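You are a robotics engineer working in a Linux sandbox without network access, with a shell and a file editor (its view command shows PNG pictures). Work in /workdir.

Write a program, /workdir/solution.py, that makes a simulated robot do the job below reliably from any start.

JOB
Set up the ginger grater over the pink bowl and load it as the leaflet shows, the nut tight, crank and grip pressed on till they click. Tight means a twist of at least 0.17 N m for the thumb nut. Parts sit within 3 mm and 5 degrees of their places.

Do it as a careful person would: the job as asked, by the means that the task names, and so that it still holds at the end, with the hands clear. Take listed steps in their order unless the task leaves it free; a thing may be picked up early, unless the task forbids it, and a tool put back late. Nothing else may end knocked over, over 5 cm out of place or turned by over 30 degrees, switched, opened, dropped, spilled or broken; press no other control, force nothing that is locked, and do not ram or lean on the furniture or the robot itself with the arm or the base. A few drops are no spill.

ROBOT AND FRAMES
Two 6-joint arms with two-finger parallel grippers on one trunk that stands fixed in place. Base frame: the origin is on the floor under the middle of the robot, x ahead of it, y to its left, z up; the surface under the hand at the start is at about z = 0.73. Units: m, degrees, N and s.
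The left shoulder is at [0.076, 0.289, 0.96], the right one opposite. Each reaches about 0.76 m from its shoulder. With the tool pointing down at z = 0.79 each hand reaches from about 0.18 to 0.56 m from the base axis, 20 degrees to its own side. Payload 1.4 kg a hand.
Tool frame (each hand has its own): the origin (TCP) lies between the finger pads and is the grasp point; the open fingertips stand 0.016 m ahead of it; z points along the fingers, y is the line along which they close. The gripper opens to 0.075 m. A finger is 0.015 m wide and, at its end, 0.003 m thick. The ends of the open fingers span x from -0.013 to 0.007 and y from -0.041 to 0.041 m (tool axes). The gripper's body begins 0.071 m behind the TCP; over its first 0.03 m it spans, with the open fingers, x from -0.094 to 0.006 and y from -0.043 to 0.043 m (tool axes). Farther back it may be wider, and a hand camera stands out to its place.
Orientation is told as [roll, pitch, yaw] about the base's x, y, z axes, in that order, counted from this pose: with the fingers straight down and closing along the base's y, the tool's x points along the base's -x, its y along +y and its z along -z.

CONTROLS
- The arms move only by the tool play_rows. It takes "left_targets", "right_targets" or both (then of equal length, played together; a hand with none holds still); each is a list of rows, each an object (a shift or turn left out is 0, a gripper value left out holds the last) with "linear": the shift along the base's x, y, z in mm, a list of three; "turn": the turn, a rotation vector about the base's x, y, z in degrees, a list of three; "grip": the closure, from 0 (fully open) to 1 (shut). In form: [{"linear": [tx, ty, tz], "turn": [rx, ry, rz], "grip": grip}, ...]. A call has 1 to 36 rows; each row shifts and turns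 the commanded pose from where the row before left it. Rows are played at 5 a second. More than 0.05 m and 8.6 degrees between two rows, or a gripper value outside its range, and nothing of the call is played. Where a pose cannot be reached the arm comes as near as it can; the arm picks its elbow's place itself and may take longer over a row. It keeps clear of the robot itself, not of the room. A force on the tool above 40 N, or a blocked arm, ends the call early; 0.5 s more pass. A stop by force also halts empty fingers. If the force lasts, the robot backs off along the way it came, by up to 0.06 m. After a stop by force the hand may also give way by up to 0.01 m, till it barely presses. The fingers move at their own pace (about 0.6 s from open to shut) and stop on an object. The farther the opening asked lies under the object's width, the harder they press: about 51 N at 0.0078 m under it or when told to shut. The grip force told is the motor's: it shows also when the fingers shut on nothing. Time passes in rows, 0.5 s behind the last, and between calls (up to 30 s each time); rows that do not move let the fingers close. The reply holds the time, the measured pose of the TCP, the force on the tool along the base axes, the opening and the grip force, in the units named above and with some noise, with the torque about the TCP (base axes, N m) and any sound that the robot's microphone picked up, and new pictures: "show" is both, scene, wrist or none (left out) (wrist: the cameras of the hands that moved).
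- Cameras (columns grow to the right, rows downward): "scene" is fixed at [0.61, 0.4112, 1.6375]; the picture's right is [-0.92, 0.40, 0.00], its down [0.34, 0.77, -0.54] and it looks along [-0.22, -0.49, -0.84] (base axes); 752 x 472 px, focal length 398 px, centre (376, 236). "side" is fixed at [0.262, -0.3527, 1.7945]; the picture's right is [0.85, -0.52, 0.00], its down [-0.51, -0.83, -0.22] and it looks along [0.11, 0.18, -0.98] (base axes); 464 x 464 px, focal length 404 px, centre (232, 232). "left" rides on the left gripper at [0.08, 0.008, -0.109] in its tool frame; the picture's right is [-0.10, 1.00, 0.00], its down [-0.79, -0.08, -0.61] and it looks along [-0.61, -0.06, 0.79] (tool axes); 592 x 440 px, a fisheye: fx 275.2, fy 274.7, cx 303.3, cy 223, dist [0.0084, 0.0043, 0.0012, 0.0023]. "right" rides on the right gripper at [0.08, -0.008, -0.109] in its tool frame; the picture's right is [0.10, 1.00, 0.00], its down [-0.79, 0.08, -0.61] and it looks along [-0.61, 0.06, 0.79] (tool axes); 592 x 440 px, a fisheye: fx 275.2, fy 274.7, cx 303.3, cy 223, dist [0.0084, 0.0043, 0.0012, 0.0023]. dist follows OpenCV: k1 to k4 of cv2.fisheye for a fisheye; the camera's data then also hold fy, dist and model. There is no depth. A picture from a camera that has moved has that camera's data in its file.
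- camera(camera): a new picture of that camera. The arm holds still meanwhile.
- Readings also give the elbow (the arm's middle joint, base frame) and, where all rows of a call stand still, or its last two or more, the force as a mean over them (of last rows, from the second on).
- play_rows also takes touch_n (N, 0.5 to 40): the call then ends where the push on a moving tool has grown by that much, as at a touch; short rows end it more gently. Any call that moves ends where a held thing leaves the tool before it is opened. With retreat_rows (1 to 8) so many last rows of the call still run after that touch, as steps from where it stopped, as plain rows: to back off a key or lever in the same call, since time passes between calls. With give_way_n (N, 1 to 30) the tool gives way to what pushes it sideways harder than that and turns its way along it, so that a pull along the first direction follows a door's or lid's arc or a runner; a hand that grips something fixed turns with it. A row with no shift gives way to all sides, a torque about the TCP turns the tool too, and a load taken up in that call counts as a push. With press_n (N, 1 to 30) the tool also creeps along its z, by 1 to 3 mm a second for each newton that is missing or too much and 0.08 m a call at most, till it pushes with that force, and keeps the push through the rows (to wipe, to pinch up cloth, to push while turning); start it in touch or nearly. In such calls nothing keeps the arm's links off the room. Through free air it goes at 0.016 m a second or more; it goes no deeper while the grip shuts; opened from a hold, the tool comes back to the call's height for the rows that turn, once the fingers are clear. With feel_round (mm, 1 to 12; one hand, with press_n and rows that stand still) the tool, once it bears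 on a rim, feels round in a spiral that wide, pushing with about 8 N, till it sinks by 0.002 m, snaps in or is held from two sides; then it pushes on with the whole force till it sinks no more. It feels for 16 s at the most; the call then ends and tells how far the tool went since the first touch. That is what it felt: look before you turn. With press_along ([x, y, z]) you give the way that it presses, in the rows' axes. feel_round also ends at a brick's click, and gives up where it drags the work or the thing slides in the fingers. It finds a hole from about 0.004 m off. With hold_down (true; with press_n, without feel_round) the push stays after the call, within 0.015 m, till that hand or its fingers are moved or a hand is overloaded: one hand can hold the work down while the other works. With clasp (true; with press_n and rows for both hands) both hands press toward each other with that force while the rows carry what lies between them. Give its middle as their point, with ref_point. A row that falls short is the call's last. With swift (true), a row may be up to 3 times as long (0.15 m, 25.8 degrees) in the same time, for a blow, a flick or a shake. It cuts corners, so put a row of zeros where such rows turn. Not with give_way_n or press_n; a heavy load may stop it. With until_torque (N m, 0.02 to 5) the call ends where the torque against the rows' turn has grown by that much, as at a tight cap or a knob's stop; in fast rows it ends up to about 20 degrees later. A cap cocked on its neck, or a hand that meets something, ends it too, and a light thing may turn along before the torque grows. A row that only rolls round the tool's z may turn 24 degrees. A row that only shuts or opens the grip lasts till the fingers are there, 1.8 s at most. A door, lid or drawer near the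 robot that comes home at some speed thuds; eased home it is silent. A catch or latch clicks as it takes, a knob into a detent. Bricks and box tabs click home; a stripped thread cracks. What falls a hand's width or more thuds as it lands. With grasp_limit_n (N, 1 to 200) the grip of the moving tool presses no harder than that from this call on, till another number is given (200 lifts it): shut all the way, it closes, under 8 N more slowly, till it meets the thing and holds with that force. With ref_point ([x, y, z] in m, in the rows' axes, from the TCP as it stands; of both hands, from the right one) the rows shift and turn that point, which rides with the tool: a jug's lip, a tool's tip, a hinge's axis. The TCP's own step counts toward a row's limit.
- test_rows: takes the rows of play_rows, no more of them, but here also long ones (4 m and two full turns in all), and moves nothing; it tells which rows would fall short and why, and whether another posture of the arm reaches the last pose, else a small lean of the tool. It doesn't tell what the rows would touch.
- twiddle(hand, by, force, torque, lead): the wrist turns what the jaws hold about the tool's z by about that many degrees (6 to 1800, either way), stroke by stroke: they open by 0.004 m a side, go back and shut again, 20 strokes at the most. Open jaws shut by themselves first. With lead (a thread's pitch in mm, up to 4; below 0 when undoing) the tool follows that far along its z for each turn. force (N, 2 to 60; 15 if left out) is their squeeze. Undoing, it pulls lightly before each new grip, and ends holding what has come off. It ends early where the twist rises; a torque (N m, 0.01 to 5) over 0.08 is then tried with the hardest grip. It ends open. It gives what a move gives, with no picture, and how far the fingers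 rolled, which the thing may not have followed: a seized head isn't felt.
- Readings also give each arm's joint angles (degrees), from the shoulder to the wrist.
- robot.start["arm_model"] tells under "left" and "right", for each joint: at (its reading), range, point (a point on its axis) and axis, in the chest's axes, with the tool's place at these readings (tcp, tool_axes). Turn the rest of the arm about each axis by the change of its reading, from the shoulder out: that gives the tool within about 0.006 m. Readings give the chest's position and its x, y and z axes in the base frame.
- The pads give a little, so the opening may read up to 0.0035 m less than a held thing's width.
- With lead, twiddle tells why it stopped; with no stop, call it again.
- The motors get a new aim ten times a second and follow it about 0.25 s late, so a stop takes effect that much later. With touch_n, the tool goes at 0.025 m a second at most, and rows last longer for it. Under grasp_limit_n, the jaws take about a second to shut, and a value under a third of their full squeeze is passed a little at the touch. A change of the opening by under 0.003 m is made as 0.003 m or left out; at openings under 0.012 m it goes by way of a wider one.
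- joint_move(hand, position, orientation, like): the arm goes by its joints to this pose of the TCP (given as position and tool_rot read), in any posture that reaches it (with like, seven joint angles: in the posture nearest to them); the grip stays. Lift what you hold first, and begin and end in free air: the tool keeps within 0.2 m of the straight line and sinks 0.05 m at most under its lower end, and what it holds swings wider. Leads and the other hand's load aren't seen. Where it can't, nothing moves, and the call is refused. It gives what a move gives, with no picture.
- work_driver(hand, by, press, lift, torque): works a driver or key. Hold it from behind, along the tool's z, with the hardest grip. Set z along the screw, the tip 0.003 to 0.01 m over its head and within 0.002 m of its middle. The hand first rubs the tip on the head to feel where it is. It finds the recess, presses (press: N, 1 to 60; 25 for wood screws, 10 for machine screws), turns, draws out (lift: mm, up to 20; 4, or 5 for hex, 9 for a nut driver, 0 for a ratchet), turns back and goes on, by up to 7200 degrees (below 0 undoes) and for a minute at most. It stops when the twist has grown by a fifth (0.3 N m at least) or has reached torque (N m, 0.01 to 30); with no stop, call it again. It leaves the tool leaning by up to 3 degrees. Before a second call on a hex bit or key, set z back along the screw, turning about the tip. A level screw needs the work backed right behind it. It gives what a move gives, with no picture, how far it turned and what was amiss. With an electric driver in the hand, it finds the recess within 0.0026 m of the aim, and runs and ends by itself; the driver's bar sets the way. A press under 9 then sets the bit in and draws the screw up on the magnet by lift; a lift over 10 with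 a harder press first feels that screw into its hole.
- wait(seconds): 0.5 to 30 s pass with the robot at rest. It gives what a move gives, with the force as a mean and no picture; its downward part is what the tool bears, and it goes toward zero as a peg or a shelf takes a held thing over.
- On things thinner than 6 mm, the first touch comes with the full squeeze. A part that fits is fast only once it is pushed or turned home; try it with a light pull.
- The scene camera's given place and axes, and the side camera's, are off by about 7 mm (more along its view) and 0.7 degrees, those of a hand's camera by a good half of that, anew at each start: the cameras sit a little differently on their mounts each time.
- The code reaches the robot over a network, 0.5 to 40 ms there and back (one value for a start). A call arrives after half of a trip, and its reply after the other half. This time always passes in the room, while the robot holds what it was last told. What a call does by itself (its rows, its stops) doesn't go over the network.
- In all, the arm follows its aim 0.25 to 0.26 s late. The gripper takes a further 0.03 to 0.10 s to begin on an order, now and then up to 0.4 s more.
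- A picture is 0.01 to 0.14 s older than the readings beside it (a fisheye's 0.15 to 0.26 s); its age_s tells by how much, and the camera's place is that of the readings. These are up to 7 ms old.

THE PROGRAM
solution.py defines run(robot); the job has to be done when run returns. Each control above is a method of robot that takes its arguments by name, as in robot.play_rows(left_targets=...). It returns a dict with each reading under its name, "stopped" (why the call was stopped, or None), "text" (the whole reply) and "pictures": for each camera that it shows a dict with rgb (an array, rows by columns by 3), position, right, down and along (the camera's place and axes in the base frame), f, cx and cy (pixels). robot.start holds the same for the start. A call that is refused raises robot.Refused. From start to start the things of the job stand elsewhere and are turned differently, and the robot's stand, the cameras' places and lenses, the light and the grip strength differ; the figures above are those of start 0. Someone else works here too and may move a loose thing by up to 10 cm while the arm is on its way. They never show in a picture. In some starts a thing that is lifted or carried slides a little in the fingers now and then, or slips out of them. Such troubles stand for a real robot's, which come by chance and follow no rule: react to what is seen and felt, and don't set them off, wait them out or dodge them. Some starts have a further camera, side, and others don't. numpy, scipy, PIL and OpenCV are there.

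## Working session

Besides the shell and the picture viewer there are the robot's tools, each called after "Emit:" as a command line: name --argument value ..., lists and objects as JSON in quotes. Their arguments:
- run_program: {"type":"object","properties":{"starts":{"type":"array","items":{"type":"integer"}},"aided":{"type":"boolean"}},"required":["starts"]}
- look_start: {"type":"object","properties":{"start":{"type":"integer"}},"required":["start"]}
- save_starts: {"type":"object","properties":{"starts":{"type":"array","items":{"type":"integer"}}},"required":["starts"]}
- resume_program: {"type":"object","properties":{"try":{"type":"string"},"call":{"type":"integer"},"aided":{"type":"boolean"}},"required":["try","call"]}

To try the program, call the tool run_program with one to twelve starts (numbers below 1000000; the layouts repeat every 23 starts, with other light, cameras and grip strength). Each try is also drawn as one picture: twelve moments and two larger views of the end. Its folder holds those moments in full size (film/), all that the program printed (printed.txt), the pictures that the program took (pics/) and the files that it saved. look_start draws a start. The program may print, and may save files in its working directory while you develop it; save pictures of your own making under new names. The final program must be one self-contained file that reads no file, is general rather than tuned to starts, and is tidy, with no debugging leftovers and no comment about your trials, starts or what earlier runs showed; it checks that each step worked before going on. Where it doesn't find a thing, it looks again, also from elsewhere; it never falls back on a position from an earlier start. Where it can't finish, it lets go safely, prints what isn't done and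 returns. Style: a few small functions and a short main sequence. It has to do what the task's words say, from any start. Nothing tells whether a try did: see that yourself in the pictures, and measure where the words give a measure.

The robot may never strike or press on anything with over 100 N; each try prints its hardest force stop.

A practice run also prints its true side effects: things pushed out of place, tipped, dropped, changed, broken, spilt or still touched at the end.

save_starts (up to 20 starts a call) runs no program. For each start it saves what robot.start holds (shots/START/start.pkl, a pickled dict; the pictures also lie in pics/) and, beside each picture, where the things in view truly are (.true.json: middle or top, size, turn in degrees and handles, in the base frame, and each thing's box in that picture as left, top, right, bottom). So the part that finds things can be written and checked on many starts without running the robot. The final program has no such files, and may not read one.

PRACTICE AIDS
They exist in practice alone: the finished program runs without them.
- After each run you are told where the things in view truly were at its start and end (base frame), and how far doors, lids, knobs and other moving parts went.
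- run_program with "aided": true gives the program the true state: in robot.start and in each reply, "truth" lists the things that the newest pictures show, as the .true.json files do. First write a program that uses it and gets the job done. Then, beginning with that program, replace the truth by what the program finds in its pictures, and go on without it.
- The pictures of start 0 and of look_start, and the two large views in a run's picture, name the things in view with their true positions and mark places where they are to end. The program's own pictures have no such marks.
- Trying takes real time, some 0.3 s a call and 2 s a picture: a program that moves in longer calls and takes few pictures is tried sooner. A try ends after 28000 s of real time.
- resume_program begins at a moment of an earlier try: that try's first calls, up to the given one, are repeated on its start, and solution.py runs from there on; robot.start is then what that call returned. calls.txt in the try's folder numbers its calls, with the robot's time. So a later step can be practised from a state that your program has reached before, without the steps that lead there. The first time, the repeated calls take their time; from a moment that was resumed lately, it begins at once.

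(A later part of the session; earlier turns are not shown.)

```bash
cd /workdir/dev; python3 -c "
from vw import *
P=pickle.load(open('../runs/005_start6/pics.pkl','rb'))
print([(i,p['tag']) for i,p in enumerate(P)])
ims=[]
for p in P:
    t=[t for t in p['truth'] if t['name']==p['tag']]
    if t: t=t[0]; ims.append(persp(p,t['centre'],max(t['size'])*1.3+.02,300))
sheet(ims,5)
sheet([cv2.convertScaleAbs(p['rgb'][:400,100:500,::-1],alpha=1.3) for p in P if 'held' in p['tag']],4,'/workdir/v/b.png')
"
```

```text
[(0, 'drum housing pre'), (1, 'drum housing at'), (2, 'drum housing held'), (3, 'grater column pre'), (4, 'grater column at'), (5, 'grater column held'), (6, 'thumb nut pre'), (7, 'thumb nut at'), (8, 'thumb nut held'), (9, 'thumb nut'), (10, 'thumb nut'), (11, 'thumb nut'), (12, 'thumb nut'), (13, 'thumb nut'), (14, 'grater crank pre'), (15, 'grater crank at'), (16, 'grater crank held'), (17, 'grater crank'), (18, 'grater crank'), (19, 'grater crank'), (20, 'grater crank'), (21, 'grater crank'), (22, 'crank grip pre'), (23, 'crank grip at'), (24, 'crank grip held'), (25, 'crank grip'), (26, 'crank grip'), (27, 'crank grip'), (28, 'crank grip'), (29, 'crank grip'), (30, 'feed hopper pre'), (31, 'feed hopper at'), (32, 'feed hopper held'), (33, 'feed hopper'), (34, 'feed hopper'), (35, 'feed hopper'), (36, 'feed hopper'), (37, 'feed hopper'), (38, 'grating drum pre'), (39, 'grating drum at'), (40, 'grating drum held')]
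```

View /workdir/v/a.png

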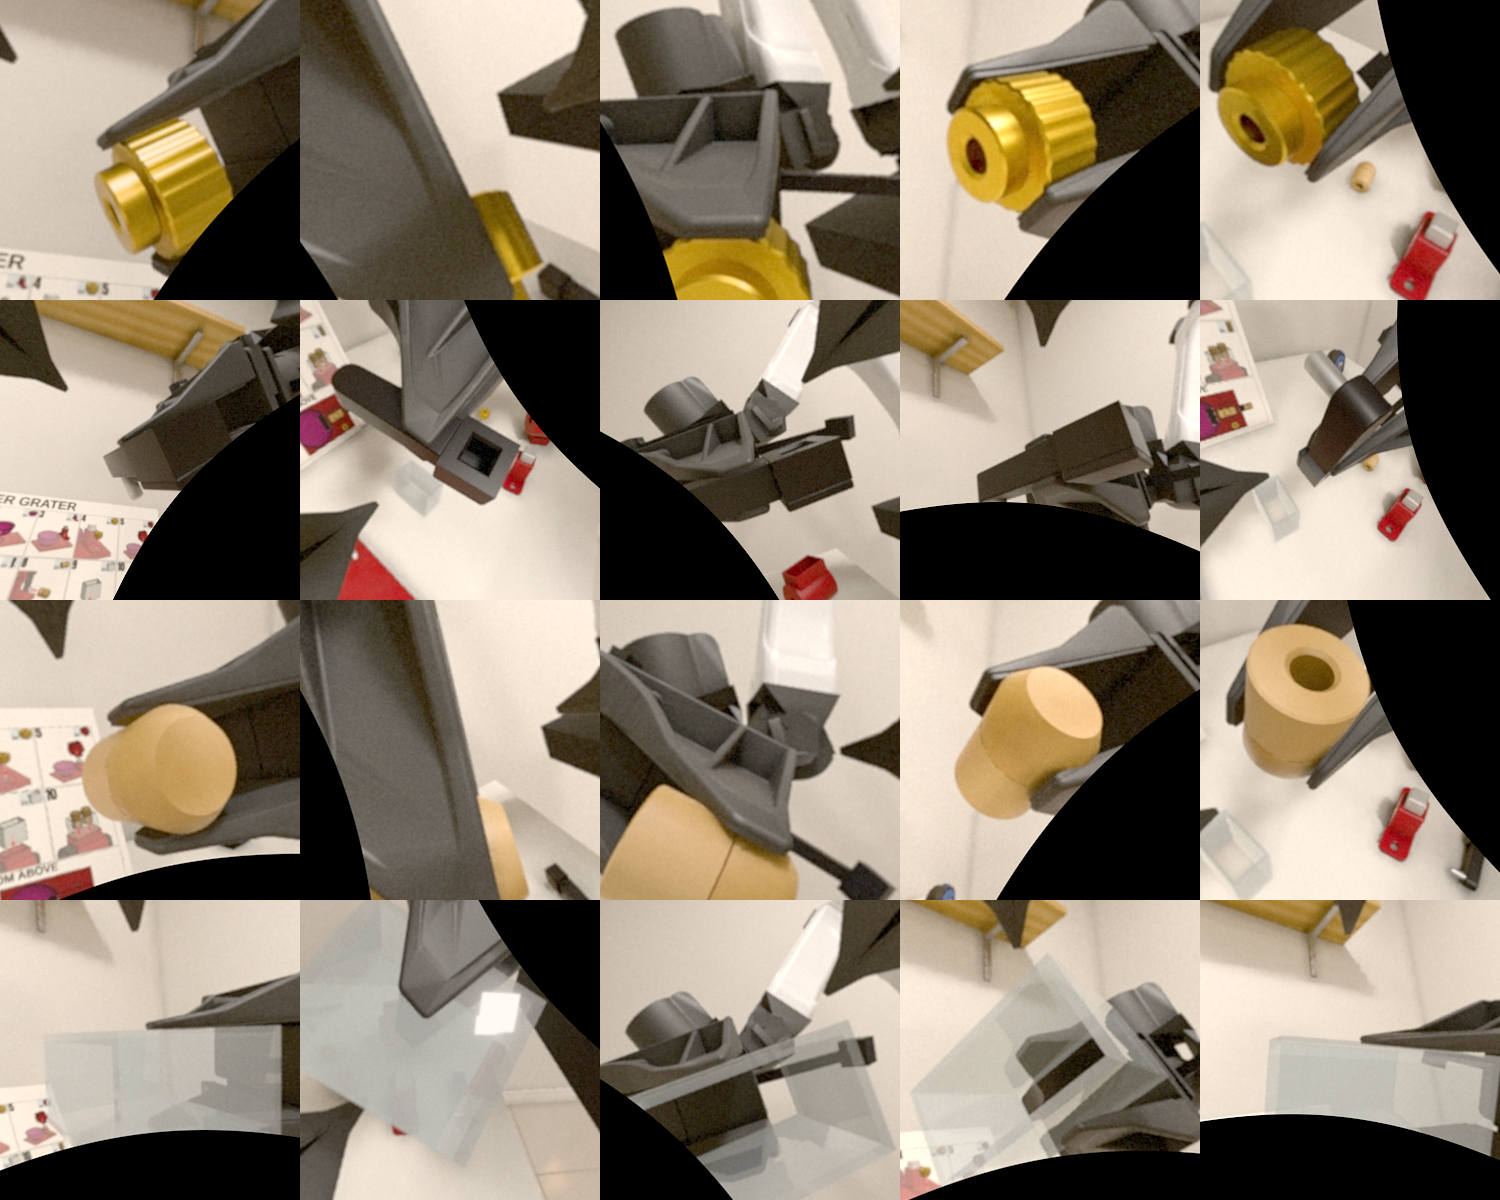

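View /workdir/v/b.png

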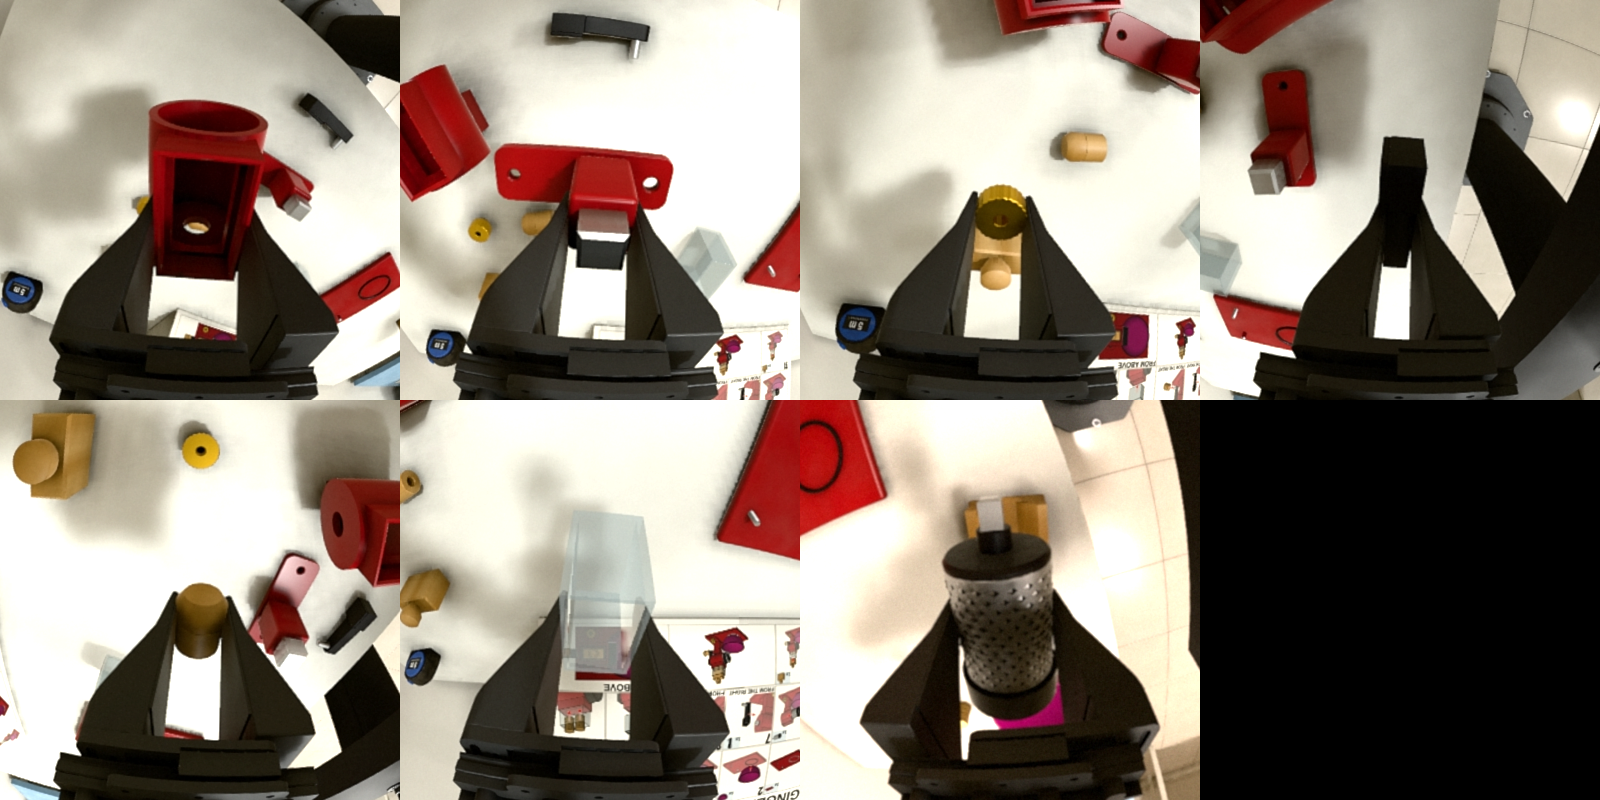

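```bash
cd /workdir; python3 - <<'EOF'
s=open('solution.py').read()
s=s.replace("a=np.array([-.25,0,.97])","a=np.array([-.36,0,.93])")
s=s.replace("if best is None or g>best[0]: best=(g,p,R,pv,Rv,look)","if best is None or g>best[0]: best=(g,p,R,pv,Rv,look)\n            if g>.012: break")
i=s.index("    for h,name,z,dyaw"); j=s.index("\n",i)
s=s[:i]+"    for h,name,z,dyaw,dist,rad,shift in [('right','drum housing',.82,0,.115,.035,0),('right','grater column',.78,90,.10,.03,.0),('right','pusher',.785,0,.095,.03,0),('left','grating drum',.772,0,.115,.035,0)]:"+s[j:]
s+='''
    h='left'
    for name in ['drum cradle','catch bowl','ginger chunk','grater base']:
        c=np.array(T[name]['centre'])
        for roll in (-90,0,90):
            best=None
            for tilt in (0,10,-10,20,30):
                R=tool(h,c,tilt,roll)@rot('y',-15)
                for d in (.125,.14,.16,.18,.2,.22):
                    p=c-R@(np.array([.08,-.008,-.109])+d*np.array([-.4,0,.92]))
                    if p[2]>.82 and ok(h,p,R): best=(p,R); break
                if best: break
            if best:
                b.goj(h,*HOME[h]); b.goj(h,p+[0,0,.05],R); b.goj(h,p,R,still=2,grip=1); b.pic(h,name); b.goj(h,p+[0,0,.05],R)
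    b.goj(h,*HOME[h]); b.save()
    h='right'; t=T['grater base']; c=np.array(t['centre']); c[2]=.80
    R=rpy(0,0,0); b.goj(h,c+[0,0,.08],R,grip=1); b.go(h,c,R,still=2); b.pic(h,'base0')
    r=b.rows(h,[dict(linear=[0,0,-4])]*20,touch_n=6); print(r['text'])
    r=b.rows(h,[{}]*4,press_n=10); print(r['text'])
    r=b.rows(h,[dict(linear=[0,-6,0])]*12,press_n=10); print(r['text']); b.pic(h,'base1'); print(b.truth['grater base'])
    r=b.rows(h,[dict(linear=[0,0,10])]*6)
    b.save()
'''
open('solution.py','w').write(s)
EOF
```

```text
(no output)
```

Emit:
run_program --starts '[14]' --aided true

```text
start 14: the program crashed; ended at 134 s after 49 calls; force stops 0; side effects: none; picture: runs/006_start14/film.png
truly, at the start (base frame, m): grater base middle [0.378, 0.079, 0.745], turned -89.0 degrees; catch bowl middle [0.455, 0.298, 0.76], turned 96.0 degrees; grater column middle [0.229, 0.131, 0.765], turned 26.0 degrees; drum housing middle [0.314, -0.349, 0.778], turned -145.0 degrees; grating drum middle [0.242, 0.312, 0.764], turned 93.0 degrees; feed hopper middle [0.411, -0.251, 0.758], turned 25.0 degrees; ginger chunk middle [0.385, 0.429, 0.748], turned 81.0 degrees; ginger chunk middle [0.425, 0.52, 0.748], turned -131.0 degrees; pusher middle [0.416, -0.51, 0.764], turned -77.0 degrees; thumb nut middle [0.31, -0.095, 0.739], turned -9.0 degrees; grater crank middle [0.502, -0.07, 0.74], turned 125.0 degrees; crank grip middle [0.209, -0.234, 0.742], turned 64.0 degrees; drum cradle middle [0.242, 0.321, 0.742], turned -87.0 degrees; leaflet middle [0.693, 0.051, 0.863], turned -89.0 degrees
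truly, at the end (base frame, m): grater base middle [0.378, 0.079, 0.745], turned -89.0 degrees; catch bowl middle [0.455, 0.298, 0.76], turned 96.0 degrees; grater column middle [0.229, 0.131, 0.765], turned 26.0 degrees; drum housing middle [0.316, -0.352, 0.778], turned -148.0 degrees; grating drum middle [0.242, 0.312, 0.764], turned 93.0 degrees; feed hopper middle [0.411, -0.251, 0.758], turned 25.0 degrees; ginger chunk middle [0.385, 0.429, 0.748], turned 81.0 degrees; ginger chunk middle [0.425, 0.52, 0.748], turned -131.0 degrees; pusher middle [0.416, -0.51, 0.764], turned -77.0 degrees; thumb nut middle [0.31, -0.095, 0.739], turned -9.0 degrees; grater crank middle [0.502, -0.07, 0.74], turned 125.0 degrees; crank grip middle [0.209, -0.234, 0.742], turned 64.0 degrees; drum cradle middle [0.242, 0.321, 0.742], turned -87.0 degrees; tape measure middle [0.69, -0.5, 0.763], turned -78.0 degrees
 0. ] None [0.8, -0.3, 0.6] 0.0 55.9
goj left [ 0.4062 -0.0499  1.0542] err [-1.5  0.8  2.4] [-0.1 -0.8 -0.2] None [-0.3, 0.8, -0.7] 0.0 57.8
goj left [0.3623 0.0203 1.0414] err [ 0.3 -2.5 -0.8] [-0.   0.7  0.3] None [1.8, -2.2, 0.6] 0.0 59.2
goj left [0.33 0.4  0.93] err [-0.2  0.7  0.5] [0.  0.  0.3] None [-2.1, -0.6, -1.5] 0.0 63.5
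goj right [ 0.37   -0.0978  0.9922] err [-0.9  0.5 -0.6] [0.2 0.2 0.5] None [1.0, -0.3, 1.5] 0.0 65.9
goj left [ 0.4118 -0.0103  0.9514] err [1.5 2.  2.4] [ 0.2 -0.5  0.1] None [3.4, -0.4, 1.7] 0.0 72.4
goj left [0.33 0.4  0.93] err [-1.5 -2.9 -3. ] [0.3 0.4 0.2] None [2.2, 0.3, 0.3] 0.0 78.4
goj right [ 0.371  -0.1313  1.0178] err [-1.4  0.6 -2.2] [ 0.3  0.2 -0.1] None [-0.4, 0.4, -1.8] 0.0 82.3
goj left [ 0.3647 -0.0766  1.0195] err [1.  1.7 2.6] [-0.6 -0.1  0.2] None [-0.6, 0.4, 0.3] 0.0 87.9
goj left [0.33 0.4  0.93] err [-0.7 -0.9 -3.1] [-0.5 -0.1 -0.5] None [-1.2, -1.4, -1.4] 0.0 93.3
goj right [ 0.3853 -0.0499  1.0297] err [-0.7 -1.6  1.7] [-0.2 -0.7 -0. ] None [-0.6, 0.0, 0.6] 0.0 97.0
goj left [0.4157 0.0046 1.0549] err [1.8 0.1 3.2] [-0.3  0.1  0.3] None [0.2, -0.1, 0.3] 0.0 103.5
goj left [0.33 0.4  0.93] err [-1.5 -1.2 -3.9] [-0.4  0.2 -0.2] None [2.3, 0.2, 0.0] 0.0 109.7
goj right [0.3727 0.0073 1.0068] err [ 2.2 -0.3  0.1] [ 0.   0.4 -0.4] None [0.3, -0.2, -0.4] 0.0 115.4
goj left [0.405  0.1631 1.0146] err [0.4 2.3 2. ] [ 0.8 -0.  -0.1] None [3.0, 1.0, 0.8] 0.0 119.9
goj left [0.4176 0.095  0.9698] err [-0.4 -1.2  2.7] [-0.5  0.2 -0.1] None [0.8, -0.3, 0.4] 0.0 121.9
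goj left [0.405  0.1631 1.0146] err [-0.5 -0.1 -6.3] [0.2 0.8 0. ] None [-0.5, -0.3, -2.0] 0.0 123.5
goj left [0.33 0.4  0.93] err [ 1.2 -1.1  3.6] [-0.6  0.1 -0.4] None [2.1, -0.5, 1.4] 0.0 128.0
goj right [ 0.33 -0.4   0.93] err [-1.7  1.7 -2.1] [0.3 0.  0.2] None [0.4, 0.2, -0.7] 0.0 133.7
Traceback (most recent call last):
  File "solution.py", line 120, in run
    b.goj(h,*HOME[h]); b.goj(h,p+[0,0,.1],R); b.go(h,p,R,step=.01); b.rows(h,[dict(grip=0),{}]); b.go(h,p+[0,0,.1],R); b.goj(h,*HOME[h])
                       ~~~~~^^^^^^^^^^^^^^^^
  File "solution.py", line 54, in goj
    n=int(max(1,np.ceil(np.abs(q1-q0).max()/4.5)))
                               ~~^~~
TypeError: unsupported operand type(s) for -: 'NoneType' and 'float'
```

```bash
cd /workdir; d=$(ls -d runs/* | tail -1); grep -v '^go' $d/printed.txt | grep -v '^left_\|^chest\|^t:\|elbow\|joint' | cut -c1-260 | head -50; cd dev;  python3 -c "
from vw import *
P=pickle.load(open('../$d/pics.pkl','rb'))
print([(i,p['tag']) for i,p in enumerate(P)])
ims=[]
for p in P:
    t=[t for t in p['truth'] if t['name']==p['tag']]
    if t: t=t[-1]; ims.append(persp(p,t['centre'],max(t['size'])*1.3+.02,300))
sheet(ims,5)
"
```

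```text
drum housing 0.042 23.2
no view drum housing [0.9889 0.     0.1483] -0.0008101604616300405
no view drum housing [0.     0.9578 0.2873] -0.0008101604616299433
no view drum housing [0.0995 0.     0.995 ] -0.0008101604616299711
no view drum housing [ 0.6674 -0.4767  0.5721] -0.0008101604616300058
no view drum housing [-0.9285  0.      0.3714] -0.0008101604616299642
grater column 0.0 3.6
Traceback (most recent call last):
  File "solution.py", line 120, in run
    b.goj(h,*HOME[h]); b.goj(h,p+[0,0,.1],R); b.go(h,p,R,step=.01); b.rows(h,[dict(grip=0),{}]); b.go(h,p+[0,0,.1],R); b.goj(h,*HOME[h])
                       ~~~~~^^^^^^^^^^^^^^^^
  File "solution.py", line 54, in goj
    n=int(max(1,np.ceil(np.abs(q1-q0).max()/4.5)))
                               ~~^~~
TypeError: unsupported operand type(s) for -: 'NoneType' and 'float'
[(0, 'drum housing pre'), (1, 'drum housing at'), (2, 'drum housing held')]Traceback (most recent call last):
  File "<string>", line 9, in <module>
    sheet(ims,5)
    ~~~~~^^^^^^^
  File "/workdir/dev/vw.py", line 23, in sheet
    cv2.imwrite(f,np.vstack([np.hstack(ims[i:i+w]) for i in range(0,len(ims),w)]))
                  ~~~~~~~~~^^^^^^^^^^^^^^^^^^^^^^^^^^^^^^^^^^^^^^^^^^^^^^^^^^^^^^
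    return _nx.concatenate(arrs, 0, dtype=dtype, casting=casting)
           ~~~~~~~~~~~~~~~^^^^^^^^^^^^^^^^^^^^^^^^^^^^^^^^^^^^^^^
ValueError: need at least one array to concatenate
```

View /workdir/v/a.png

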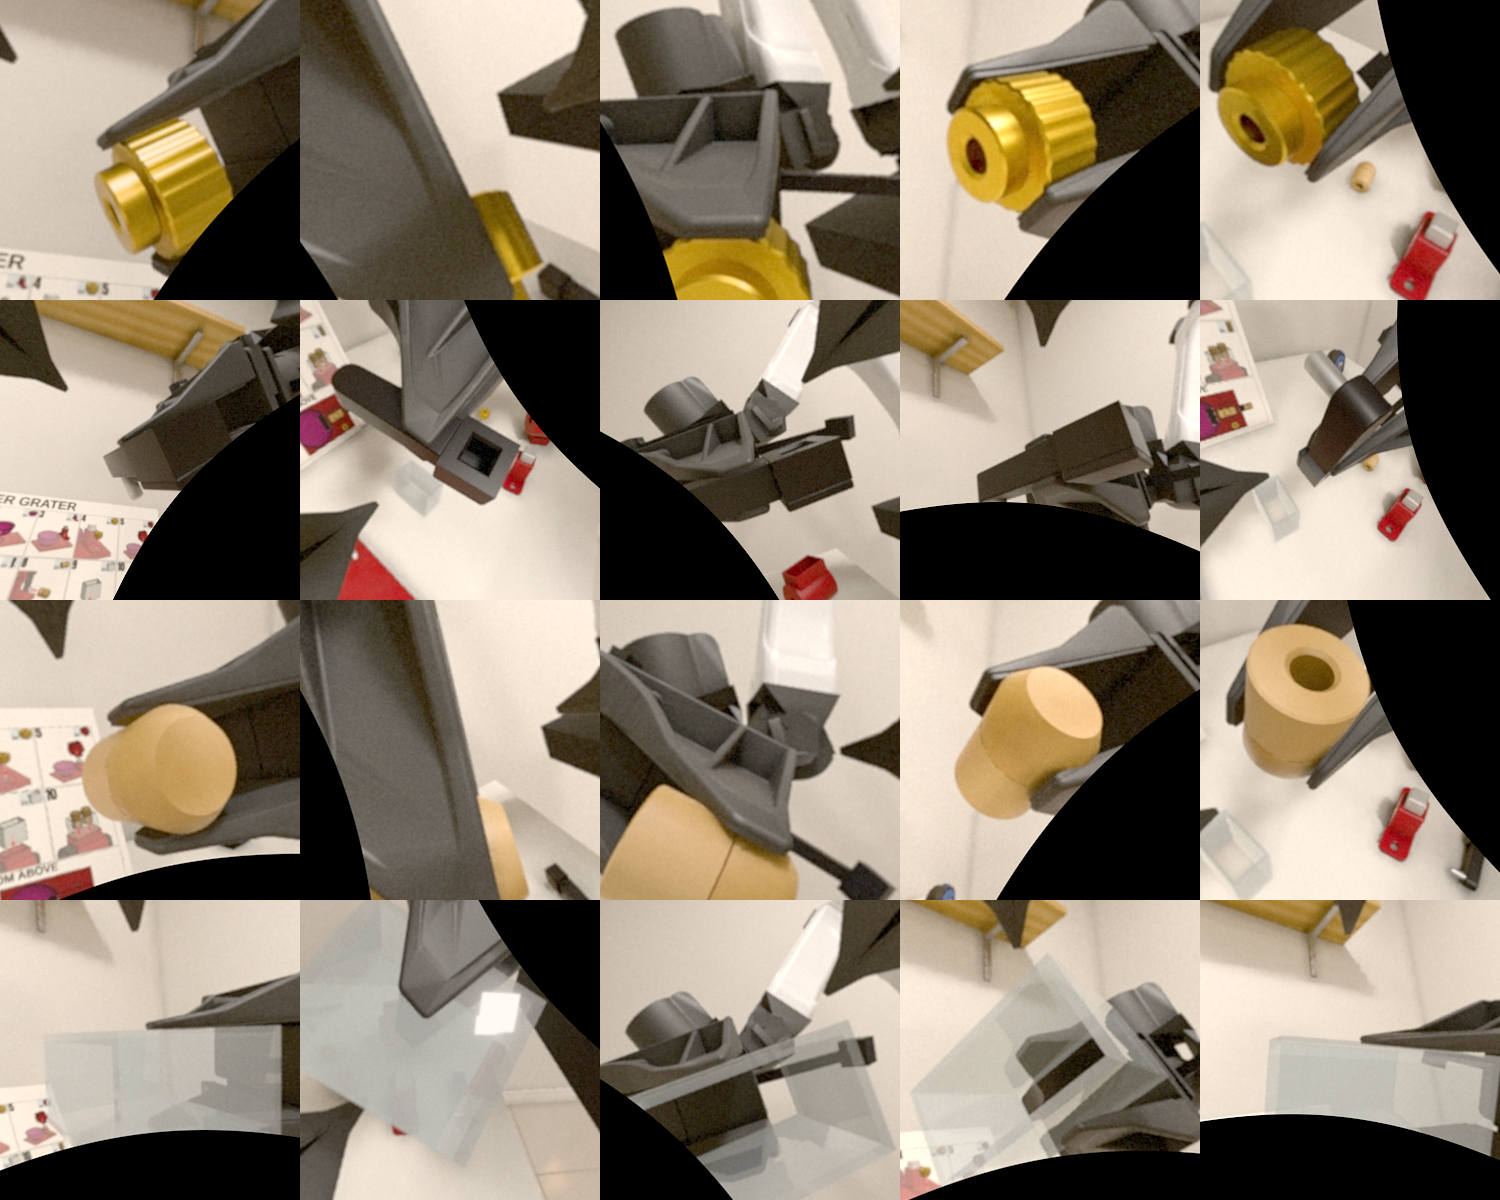

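```bash
cd /workdir; d=runs/006_start14; grep -n -B24 'grater column 0.0' $d/printed.txt | grep -v 'left_\|chest' | cut -c1-250; python3 - <<'EOF'
s=open('solution.py').read()
s=s.replace("('right','drum housing',.82,0,.115,.035,0)","('right','drum housing',.82,0,.125,.02,0)").replace("('left','grating drum',.772,0,.115,.035,0)","('left','grating drum',.772,0,.115,.02,0)").replace("a=np.array([-.36,0,.93])","a=np.array([-.22,0,.97])")
open('solution.py','w').write(s)
EOF
```

```text
1-goj left [0.33 0.4  0.93] err [ 0.2  0.  -0.5] [-0.   0.4  0.2] None [0.2, -0.2, 1.0] 0.075 2.4
2-goj right [ 0.33 -0.4   0.93] err [-0.7  0.8 -0.4] [-0.1  0.3  0.2] None [2.3, 0.3, -0.1] 0.075 5.7
3-goj right [ 0.314 -0.349  0.92 ] err [-0.1 -0.2  0.4] [ 0.3 -0.1 -0.3] None [-2.4, 0.3, -1.0] 0.075 7.3
4-go right [ 0.314 -0.349  0.82 ] err [ 1.4 -0.5  2.1] [ 0.2 -0.3  0. ] None [-1.0, -0.5, -0.5] 0.075 9.2
5-drum housing 0.042 23.2
6-go right [ 0.3139 -0.3498  0.9207] err [-0.1  0.3 -4.4] [0.  0.3 0.1] None [-0.2, 0.1, -1.8] 0.0419 14.6
7-goj right [ 0.33 -0.4   0.93] err [-2.6  0.6  0.3] [0.1 1.1 0. ] None [2.4, -1.1, -0.5] 0.0419 16.1
8-no view drum housing [0.9889 0.     0.1483] -0.0008101604616300405
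9-no view drum housing [0.     0.9578 0.2873] -0.0008101604616299433
10-no view drum housing [0.0995 0.     0.995 ] -0.0008101604616299711
11-no view drum housing [ 0.6674 -0.4767  0.5721] -0.0008101604616300058
12-no view drum housing [-0.9285  0.      0.3714] -0.0008101604616299642
13-goj right [ 0.33 -0.4   0.93] err [-1.   0.8 -0.1] [-0.1  0.1 -0.2] None [2.0, -0.6, -0.2] 0.0419 19.5
14-goj right [ 0.3139 -0.3498  0.9207] err [ 2.1 -0.6  1.3] [ 1.2 -1.1  0. ] None [-1.1, -0.5, -1.3] 0.0419 21.0
15-go right [ 0.3139 -0.3498  0.8207] err [1.  1.1 1.6] [-0.1 -0.1  0.2] None [-1.2, -0.5, -0.7] 0.0419 23.8
16-go right [ 0.3139 -0.3498  0.9207] err [ 0.3  0.5 -2.5] [-0.4 -0.1  0.2] None [-1.9, -0.1, -0.4] 0.0749 26.3
17-goj right [ 0.33 -0.4   0.93] err [ 0.1 -0.3  2.1] [ 0.  -0.1  0.1] None [-2.1, 1.3, -2.0] 0.0749 28.0
18-goj right [0.2246 0.14   0.88  ] err [0.3 0.5 1.6] [ 0.3  0.3 -0.4] None [0.6, 4.4, 0.9] 0.0749 33.0
19-go right [0.2246 0.14   0.78  ] err [ 2.1  0.7 59. ] [ 0.2 -0.2 -0.4] None [2.5, 4.1, 3.0] 0.0749 34.3
20:grater column 0.0 3.6
```

Emit:
run_program --starts '[29]' --aided true

```text
start 29: the program crashed; ended at 489 s after 188 calls; force stops 0; side effects: none; picture: runs/007_start29/film.png
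truly, at the start (base frame, m): grater base middle [0.476, 0.113, 0.745], turned -11.0 degrees; catch bowl middle [0.338, 0.487, 0.76], turned -154.0 degrees; grater column middle [0.385, -0.218, 0.765], turned 4.0 degrees; drum housing middle [0.374, -0.34, 0.778], turned 30.0 degrees; grating drum middle [0.304, 0.282, 0.764], turned 76.0 degrees; feed hopper middle [0.512, -0.069, 0.758], turned 171.0 degrees; ginger chunk middle [0.486, 0.411, 0.748], turned -59.0 degrees; ginger chunk middle [0.47, 0.503, 0.748], turned 117.0 degrees; pusher middle [0.598, -0.305, 0.764], turned -84.0 degrees; thumb nut middle [0.504, -0.327, 0.739], turned -168.0 degrees; grater crank middle [0.3, -0.219, 0.74], turned 91.0 degrees; crank grip middle [0.486, -0.259, 0.742], turned 105.0 degrees; drum cradle middle [0.306, 0.291, 0.742], turned -104.0 degrees
truly, at the end (base frame, m): grater base middle [0.476, 0.113, 0.745], turned -11.0 degrees; catch bowl middle [0.338, 0.487, 0.76], turned -154.0 degrees; grater column middle [0.384, -0.219, 0.765], turned 3.0 degrees; drum housing middle [0.398, -0.418, 0.769], turned 98.0 degrees; grating drum middle [0.305, 0.283, 0.764], turned -9.0 degrees; feed hopper middle [0.512, -0.069, 0.758], turned 171.0 degrees; ginger chunk middle [0.486, 0.411, 0.748], turned -59.0 degrees; ginger chunk middle [0.47, 0.503, 0.748], turned 117.0 degrees; pusher middle [0.598, -0.305, 0.764], turned -84.0 degrees; thumb nut middle [0.504, -0.327, 0.739], turned -168.0 degrees; grater crank middle [0.3, -0.219, 0.74], turned 91.0 degrees; crank grip middle [0.486, -0.259, 0.742], turned 105.0 degrees; drum cradle middle [0.306, 0.287, 0.742], turned -105.0 degrees
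91 0.5016 0.8204] err [1.7 1.3 1.5] [ 0.4 -0.3  0.1] None [-0.3, -0.6, 0.2] 0.0 438.6
goj left [0.4491 0.5016 0.8704] err [-1.1  0.9 -5.5] [-0.3  0.2  0. ] None [3.2, 2.0, -0.7] 0.0 439.8
goj left [0.33 0.4  0.93] err [2.  1.8 2.8] [ 0.2 -0.4  0.7] None [2.1, 1.1, 0.0] 0.0 442.1
goj left [0.4714 0.4821 0.8704] err [-0.7 -2.7  1.5] [-0.1 -0.7 -0.9] None [3.7, 0.8, 1.3] 0.0 447.8
goj left [0.4714 0.4821 0.8204] err [-0.5  0.5  0.5] [-0.1  0.2  0. ] None [0.0, -0.4, 0.8] 0.0 449.1
goj left [0.4714 0.4821 0.8704] err [-1.3 -0.2 -4.9] [-0.2  0.4  0.2] None [-1.6, -0.6, -1.5] 0.0 450.3
goj left [0.33 0.4  0.93] err [0.5 1.6 2.3] [-0.5  0.1  0.6] None [1.9, 0.8, 1.6] 0.0 456.1
goj left [0.4964 0.1388 0.8831] err [-0.6  0.5  1.8] [-0.1  0.3 -0.1] None [-3.0, 0.8, -1.2] 0.0 460.0
goj left [0.4964 0.1388 0.8331] err [ 0.9 -1.4  2.1] [-0.3 -0.4 -0.5] None [0.3, 0.6, -0.3] 0.0 461.5
goj left [0.4964 0.1388 0.8831] err [-0.9 -0.7 -4.4] [ 0.2  0.5 -0.1] None [-4.8, 2.8, -0.7] 0.0 462.8
goj left [0.33 0.4  0.93] err [ 1.9 -0.5  0.5] [ 0.4  0.4 -0.3] None [1.5, 0.1, 0.8] 0.0 466.8
goj left [0.4502 0.1334 0.8831] err [-2.4  1.2  1.4] [-0.2 -0.2  0.3] None [-2.4, 2.0, 0.9] 0.0 469.3
goj left [0.4502 0.1334 0.8331] err [ 1.1 -0.6  1.4] [-0.2 -0.2  0.2] None [0.4, 0.8, 0.5] 0.0 470.9
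goj left [0.4502 0.1334 0.8831] err [-1.5  0.2 -5.3] [0.3 0.4 0.1] None [-2.0, 0.8, -1.5] 0.0 472.0
goj left [0.33 0.4  0.93] err [ 3.6 -0.2  2.9] [ 0.2 -0.  -0.2] None [0.8, 0.5, 1.1] 0.0 474.7
goj left [0.4556 0.0872 0.8831] err [-2.2  1.2  1.5] [-0.1 -0.3 -0.1] None [-1.4, 1.4, 0.2] 0.0 480.4
goj left [0.4556 0.0872 0.8331] err [ 1.  -1.4  1.6] [-0.1 -0.3  0. ] None [0.7, 0.8, -0.2] 0.0 482.0
goj left [0.4556 0.0872 0.8831] err [-1.2  0.5 -5.6] [0.4 0.6 0.1] None [0.0, -0.3, -1.3] 0.0 483.2
goj left [0.33 0.4  0.93] err [ 1.7 -0.2  1.9] [-0.1 -0.  -0. ] None [1.4, 1.1, 0.8] 0.0 488.9
Traceback (most recent call last):
  File "solution.py", line 138, in run
    R=rpy(0,0,0); b.goj(h,c+[0,0,.08],R,grip=1); b.go(h,c,R,still=2); b.pic(h,'base0')
                  ~~~~~^^^^^^^^^^^^^^^^^^^^^^^^
  File "solution.py", line 54, in goj
    n=int(max(1,np.ceil(np.abs(q1-q0).max()/4.5)))
                               ~~^~~
TypeError: unsupported operand type(s) for -: 'NoneType' and 'float'
```

```bash
cd /workdir; d=$(ls -d runs/* | tail -1); grep -v '^go' $d/printed.txt | grep -v '^left_\|^chest\|^t:\|elbow\|joint' | cut -c1-260 | head -20; cd dev;  python3 -c "
from vw import *
P=pickle.load(open('../$d/pics.pkl','rb'))
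print([(i,p['tag']) for i,p in enumerate(P)])
ims=[]
for p in P:
    t=[t for t in p['truth'] if t['name']==p['tag']]
    if t: t=t[-1]; ims.append(persp(p,t['centre'],max(t['size'])*1.3+.02,300))
sheet(ims,5)
"
```

```text
drum housing 0.0 20.4
grater column 0.032 24.9
no grasp pusher
grating drum 0.0499 24.8
right_position: [0.3536, 0.0199, 1.0283]
right_tool_rot: [-75.0, -58.8, 167.3]
right_contact_force: [-0.3, -8.9, 0.5]
right_mean force: [-1.6, -10.88, 0.65]
right_torque: [-0.04, -0.06, 0.04]
right_width: 0.0
right_finger_force: 29.0
right_position: [0.339, -0.0519, 1.0309]
right_tool_rot: [-77.8, -58.2, 175.9]
right_contact_force: [2.4, 1.6, -1.0]
right_torque: [0.03, -0.03, -0.01]
right_width: 0.0
right_finger_force: 29.5
Traceback (most recent call last):
[(0, 'drum housing pre'), (1, 'drum housing at'), (2, 'drum housing held'), (3, 'drum housing'), (4, 'drum housing'), (5, 'drum housing'), (6, 'drum housing'), (7, 'drum housing'), (8, 'grater column pre'), (9, 'grater column at'), (10, 'grater column held'), (11, 'grater column'), (12, 'grater column'), (13, 'grater column'), (14, 'grater column'), (15, 'grater column'), (16, 'grating drum pre'), (17, 'grating drum at'), (18, 'grating drum held'), (19, 'grating drum'), (20, 'grating drum'), (21, 'grating drum'), (22, 'grating drum'), (23, 'grating drum'), (24, 'drum cradle'), (25, 'drum cradle'), (26, 'drum cradle'), (27, 'catch bowl'), (28, 'catch bowl'), (29, 'catch bowl'), (30, 'ginger chunk'), (31, 'ginger chunk'), (32, 'ginger chunk'), (33, 'grater base'), (34, 'grater base'), (35, 'grater base')]/workdir/dev/vw.py:18: RuntimeWarning: invalid value encountered in divide
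  im=np.clip(im/np.percentile(im,99.5),0,1)**gamma*255
/workdir/dev/vw.py:19: RuntimeWarning: invalid value encountered in cast
  return np.ascontiguousarray(im.astype(np.uint8)[...,::-1])
```

```bash
cd /workdir; d=$(ls -d runs/* | tail -1); head -6 $d/printed.txt; cd dev;  python3 -c "
from vw import *
P=pickle.load(open('../$d/pics.pkl','rb'))
ims=[]
for i in [0,1,11,12,13,14,15,19,20,21,22,23,24,25,26,27,28,30,31,34]:
    p=P[i]
    t=[t for t in p['truth'] if t['name'] in p['tag']]
    if t: t=t[-1]; ims.append(persp(p,t['centre'],max(t['size'])*1.3+.02,300))
sheet(ims,5)
"
```

```text
goj left [0.33 0.4  0.93] err [ 0.2  1.4 -0.5] [0.2 0.2 0.3] None [2.2, 1.1, 0.9] 0.0751 2.4
goj right [ 0.33 -0.4   0.93] err [ 0.1 -1.1 -0.2] [0.  0.1 0. ] None [0.6, -0.1, 0.5] 0.0751 5.3
goj right [ 0.374 -0.34   0.92 ] err [-1.3  0.8  0.2] [ 0.2  0.  -0.1] None [-2.8, -0.2, 0.3] 0.0751 7.1
go right [ 0.374 -0.34   0.82 ] err [20.5  0.8 15.1] [-0.5 -4.6  0.4] None [0.6, 1.8, 6.0] 0.0749 9.1
drum housing 0.0 20.4
go right [ 0.3751 -0.3385  0.9206] err [-0.4 -0.4 -2.8] [-0.   0.4 -0. ] None [-0.7, -0.7, -0.4] 0.0 15.6
```

View /workdir/v/a.png

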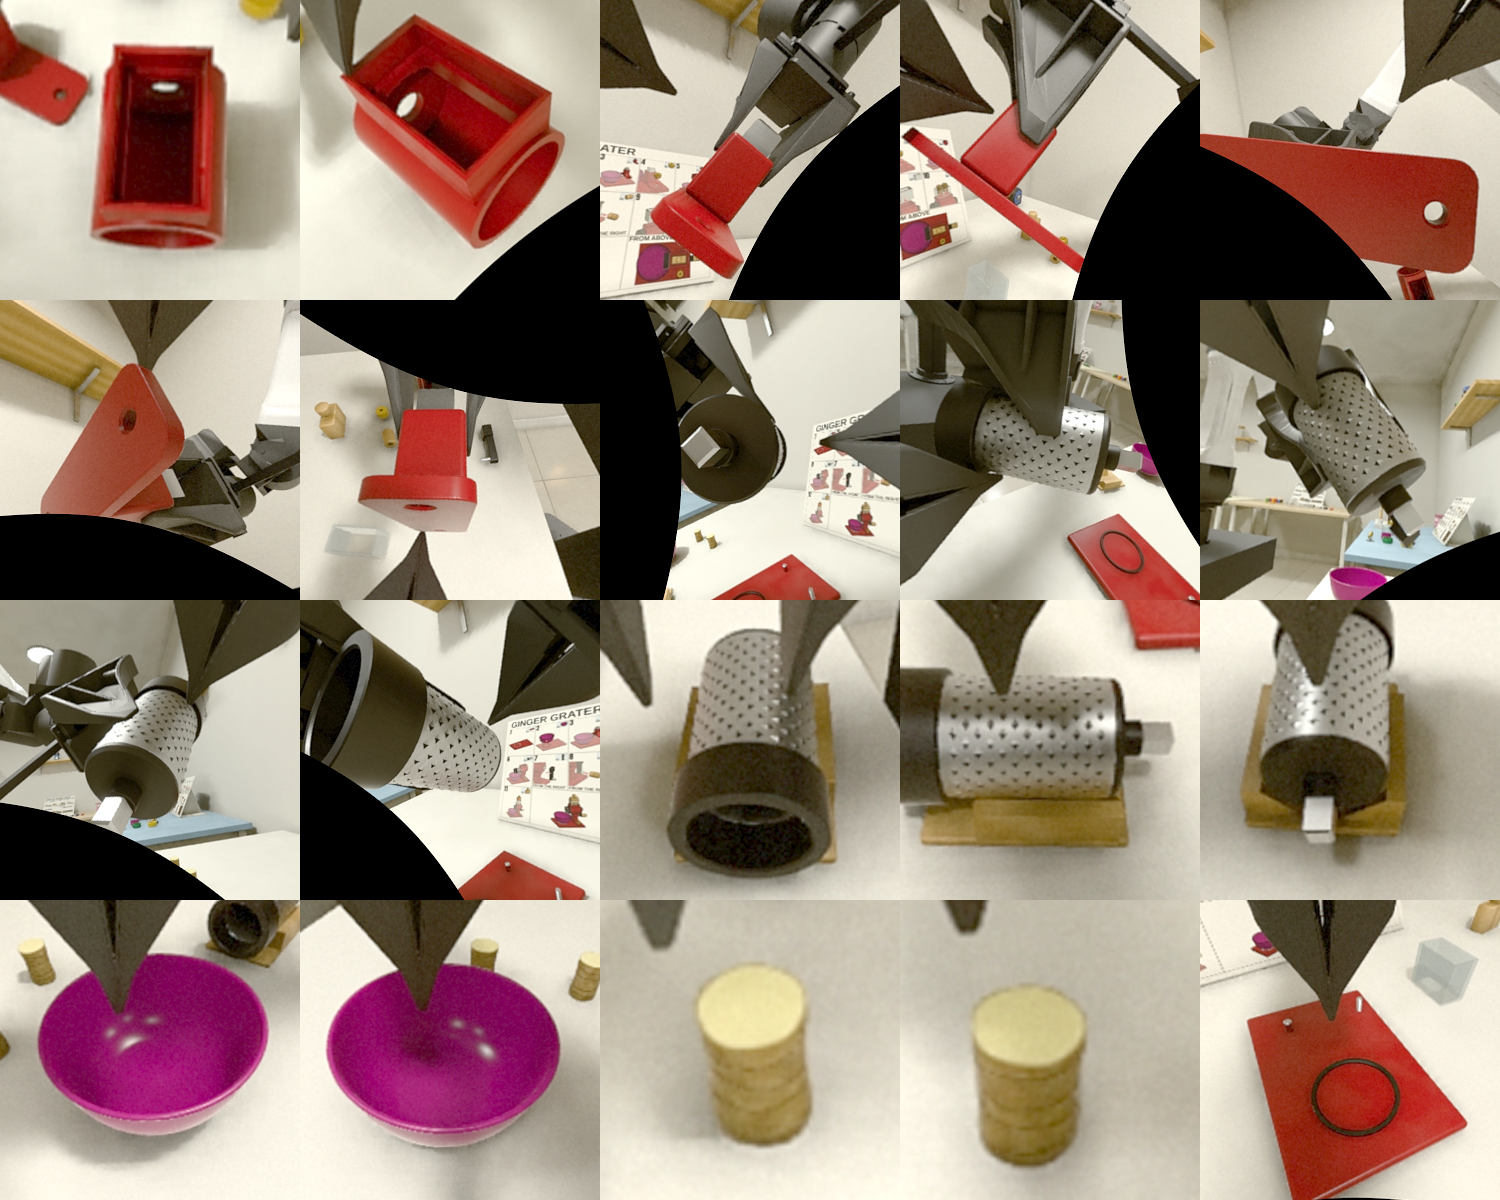

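```bash
cd /workdir/dev;  python3 -c "
from vw import *
P=pickle.load(open('../runs/007_start29/pics.pkl','rb'))
for i in [0,1,2,3]:
    print([t for t in P[i]['truth'] if 'housing' in t['name']], P[i]['read']['t'])
print(P[1]['read']['text'])
print(P[2]['read']['text'][-300:])
"; cat ../runs/007_start29/pics/004_right.json; ls ../runs/007_start29/pics | head -14
```

```text
[{'name': 'drum housing', 'centre': [0.374, -0.34, 0.778], 'size': [0.079, 0.06, 0.097], 'yaw': 30.0, 'tilt': 0, 'foot_top_z': [0.73, 0.827]}] 7.1
[{'name': 'drum housing', 'centre': [0.387, -0.419, 0.786], 'size': [0.079, 0.06, 0.097], 'yaw': 33.0, 'tilt': 20, 'foot_top_z': [0.724, 0.848]}] 9.1
[{'name': 'drum housing', 'centre': [0.391, -0.393, 0.769], 'size': [0.079, 0.06, 0.097], 'yaw': 96.0, 'tilt': 90, 'foot_top_z': [0.73, 0.809]}] 15.6
[{'name': 'drum housing', 'centre': [0.391, -0.393, 0.769], 'size': [0.079, 0.06, 0.097], 'yaw': 96.0, 'tilt': 90, 'foot_top_z': [0.73, 0.809]}] 28.4
t: 9.1
left_position: [0.3298, 0.4014, 0.9293]
left_tool_rot: [0.2, -19.7, 0.2]
left_contact_force: [-0.1, -0.6, 0.6]
left_torque: [0.03, 0.03, -0.01]
left_width: 0.0751
left_finger_force: 0.2
left_joint angles: [-21.5, -3.4, 0.0, 119.2, 45.7, 83.1, -20.2]
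left_elbow: [0.064, 0.3021, 1.224]
right_position: [0.3945, -0.3392, 0.8351]
right_tool_rot: [-2.7, -3.7, 30.5]
right_contact_force: [0.6, 1.8, 6.0]
right_torque: [-0.14, -0.04, 0.03]
right_width: 0.0749
right_finger_force: 0.1
right_joint angles: [-2.5, 25.2, 0.0, 107.3, 42.9, 90.3, -32.9]
right_elbow: [0.1919, -0.3059, 1.1988]
right joints allow a turn about the tool's z of: [160.0, -80.0]
chest position: [0.0001, 0.0001, 0.96]
chest axes: [[1.0, 0.0, 0.0], [0.0, 1.0, -0.0001], [0.0, 0.0001, 1.0]]
idth: 0.0
right_finger_force: 20.3
right_joint angles: [-2.7, 19.5, 0.0, 95.9, 65.1, 90.1, -32.8]
right_elbow: [0.1679, -0.3048, 1.2089]
right joints allow a turn about the tool's z of: [160.0, -80.0]
chest position: [0.0001, 0.0, 0.96]
chest axes: [[1.0, 0.0, 0.0], [0.0, 1.0, 0.0], [0.0, 0.0, 1.0]]
000_left.json
000_left.png
000_right.json
000_right.png
000_scene.json
000_scene.png
000_side.json
000_side.png
005_right.json
005_right.png
007_right.json
007_right.png
011_right.json
011_right.pngcat: ../runs/007_start29/pics/004_right.json: No such file or directory
```

```bash
cd /workdir; cat dev/lib0.py - > solution.py <<'EOF'
HOME={'left':([.33,.40,.93],rpy(0,-20,0)),'right':([.33,-.40,.93],rpy(0,-20,0))}
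def rep(b,h,tag):
    r=b.last; print(tag,r[h+'_position'],r[h+'_tool_rot'],'F',r.get(h+'_mean force',r[h+'_contact_force']),r[h+'_torque'],r[h+'_width'],r[h+'_joint angles'],r['stopped'],r['t'],[l for l in r['text'].split('\n') if not l.startswith(('left','right','chest','t:'))])
def run(robot):
    b=B(robot); T=dict(b.truth); rng=np.random.default_rng(1)
    for h in HOME: b.goj(h,*HOME[h])
    t=T['grater base']; c=np.array(t['centre']); Z=rot('z',t['yaw'])
    for h in HOME:
        L=[]
        while len(L)<22:
            R=rot('z',rng.uniform(-150,150))@rot('xy',rng.uniform(-30,30,2))@R0
            p=c-R@(np.array([.08,0,-.109])+rng.uniform(.22,.34)*np.array([-.3,rng.uniform(-.3,.3),.95]))
            if p[2]>.86 and ok(h,p,R) and (p+R@[.08,0,-.109])[0]>.24 and p[0]>.25: L.append((ik(h,p,R)[5],p,R))
        L.sort(key=lambda a:a[0])
        for i,(_,p,R) in enumerate(L):
            b.goj(h,p,R,still=2,grip=[0,.5,1][i%3]); b.pic(h,'cal')
        b.goj(h,*HOME[h])
    b.save()
    h='right'; R=rpy(0,0,0); p=np.array([.40,-.10,.77])
    b.goj(h,p+[0,0,.1],R,grip=1); b.go(h,p,R,still=2); rep(b,h,'above')
    for i in range(10):
        b.rows(h,[dict(linear=[0,0,-3])]*2+[{}]*2); rep(b,h,'down6')
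    for i in range(3): b.rows(h,[{}]*3); rep(b,h,'still')
    b.rows(h,[dict(linear=[0,0,-3])]*8+[{}]*2); rep(b,h,'down24')
    for i in range(2): b.rows(h,[{}]*3); rep(b,h,'still')
    b.rows(h,[dict(linear=[0,0,-1])]+[{}]*2); rep(b,h,'down1')
    b.rows(h,[dict(linear=[0,1,0])]+[{}]*2); rep(b,h,'y1')
    b.rows(h,[dict(linear=[0,2,0])]*5+[{}]*2); rep(b,h,'y10')
    b.rows(h,[dict(linear=[0,0,3])]*2+[{}]*2); rep(b,h,'up6')
    b.rows(h,[dict(linear=[0,0,3])]*2+[{}]*2); rep(b,h,'up6')
    b.go(h,p,R,still=2); b.go(h,p,R,still=2)
    p[2]=.75; p[0]=c[0]; p[1]=-.05; b.go(h,p+[0,0,.02],R); b.go(h,p,R,still=2); rep(b,h,'side'); b.pic(h,'side')
    for n in (8,4,4,10):
        b.rows(h,[dict(linear=[0,4,0])]*n+[{}]*2); rep(b,h,'push'); b.pic(h,'push'); print(b.truth['grater base'])
    b.rows(h,[dict(linear=[0,-10,0])]*3+[dict(linear=[0,0,20])]*4)
    t=b.truth['grater base']; c=np.array(t['centre']); c[2]=.775
    b.go(h,c+[0,0,.05],R); b.go(h,c,R,still=2)
    b.rows(h,[dict(linear=[0,0,-4])]*20,touch_n=6); rep(b,h,'touch')
    b.rows(h,[{}]*6,press_n=10); rep(b,h,'press')
    b.rows(h,[dict(linear=[0,-5,0])]*24,press_n=10); rep(b,h,'drag'); b.pic(h,'base1'); print(b.truth['grater base'])
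    b.rows(h,[dict(linear=[0,0,10])]*6)
    b.save()
EOF
```

```text
(no output)
```

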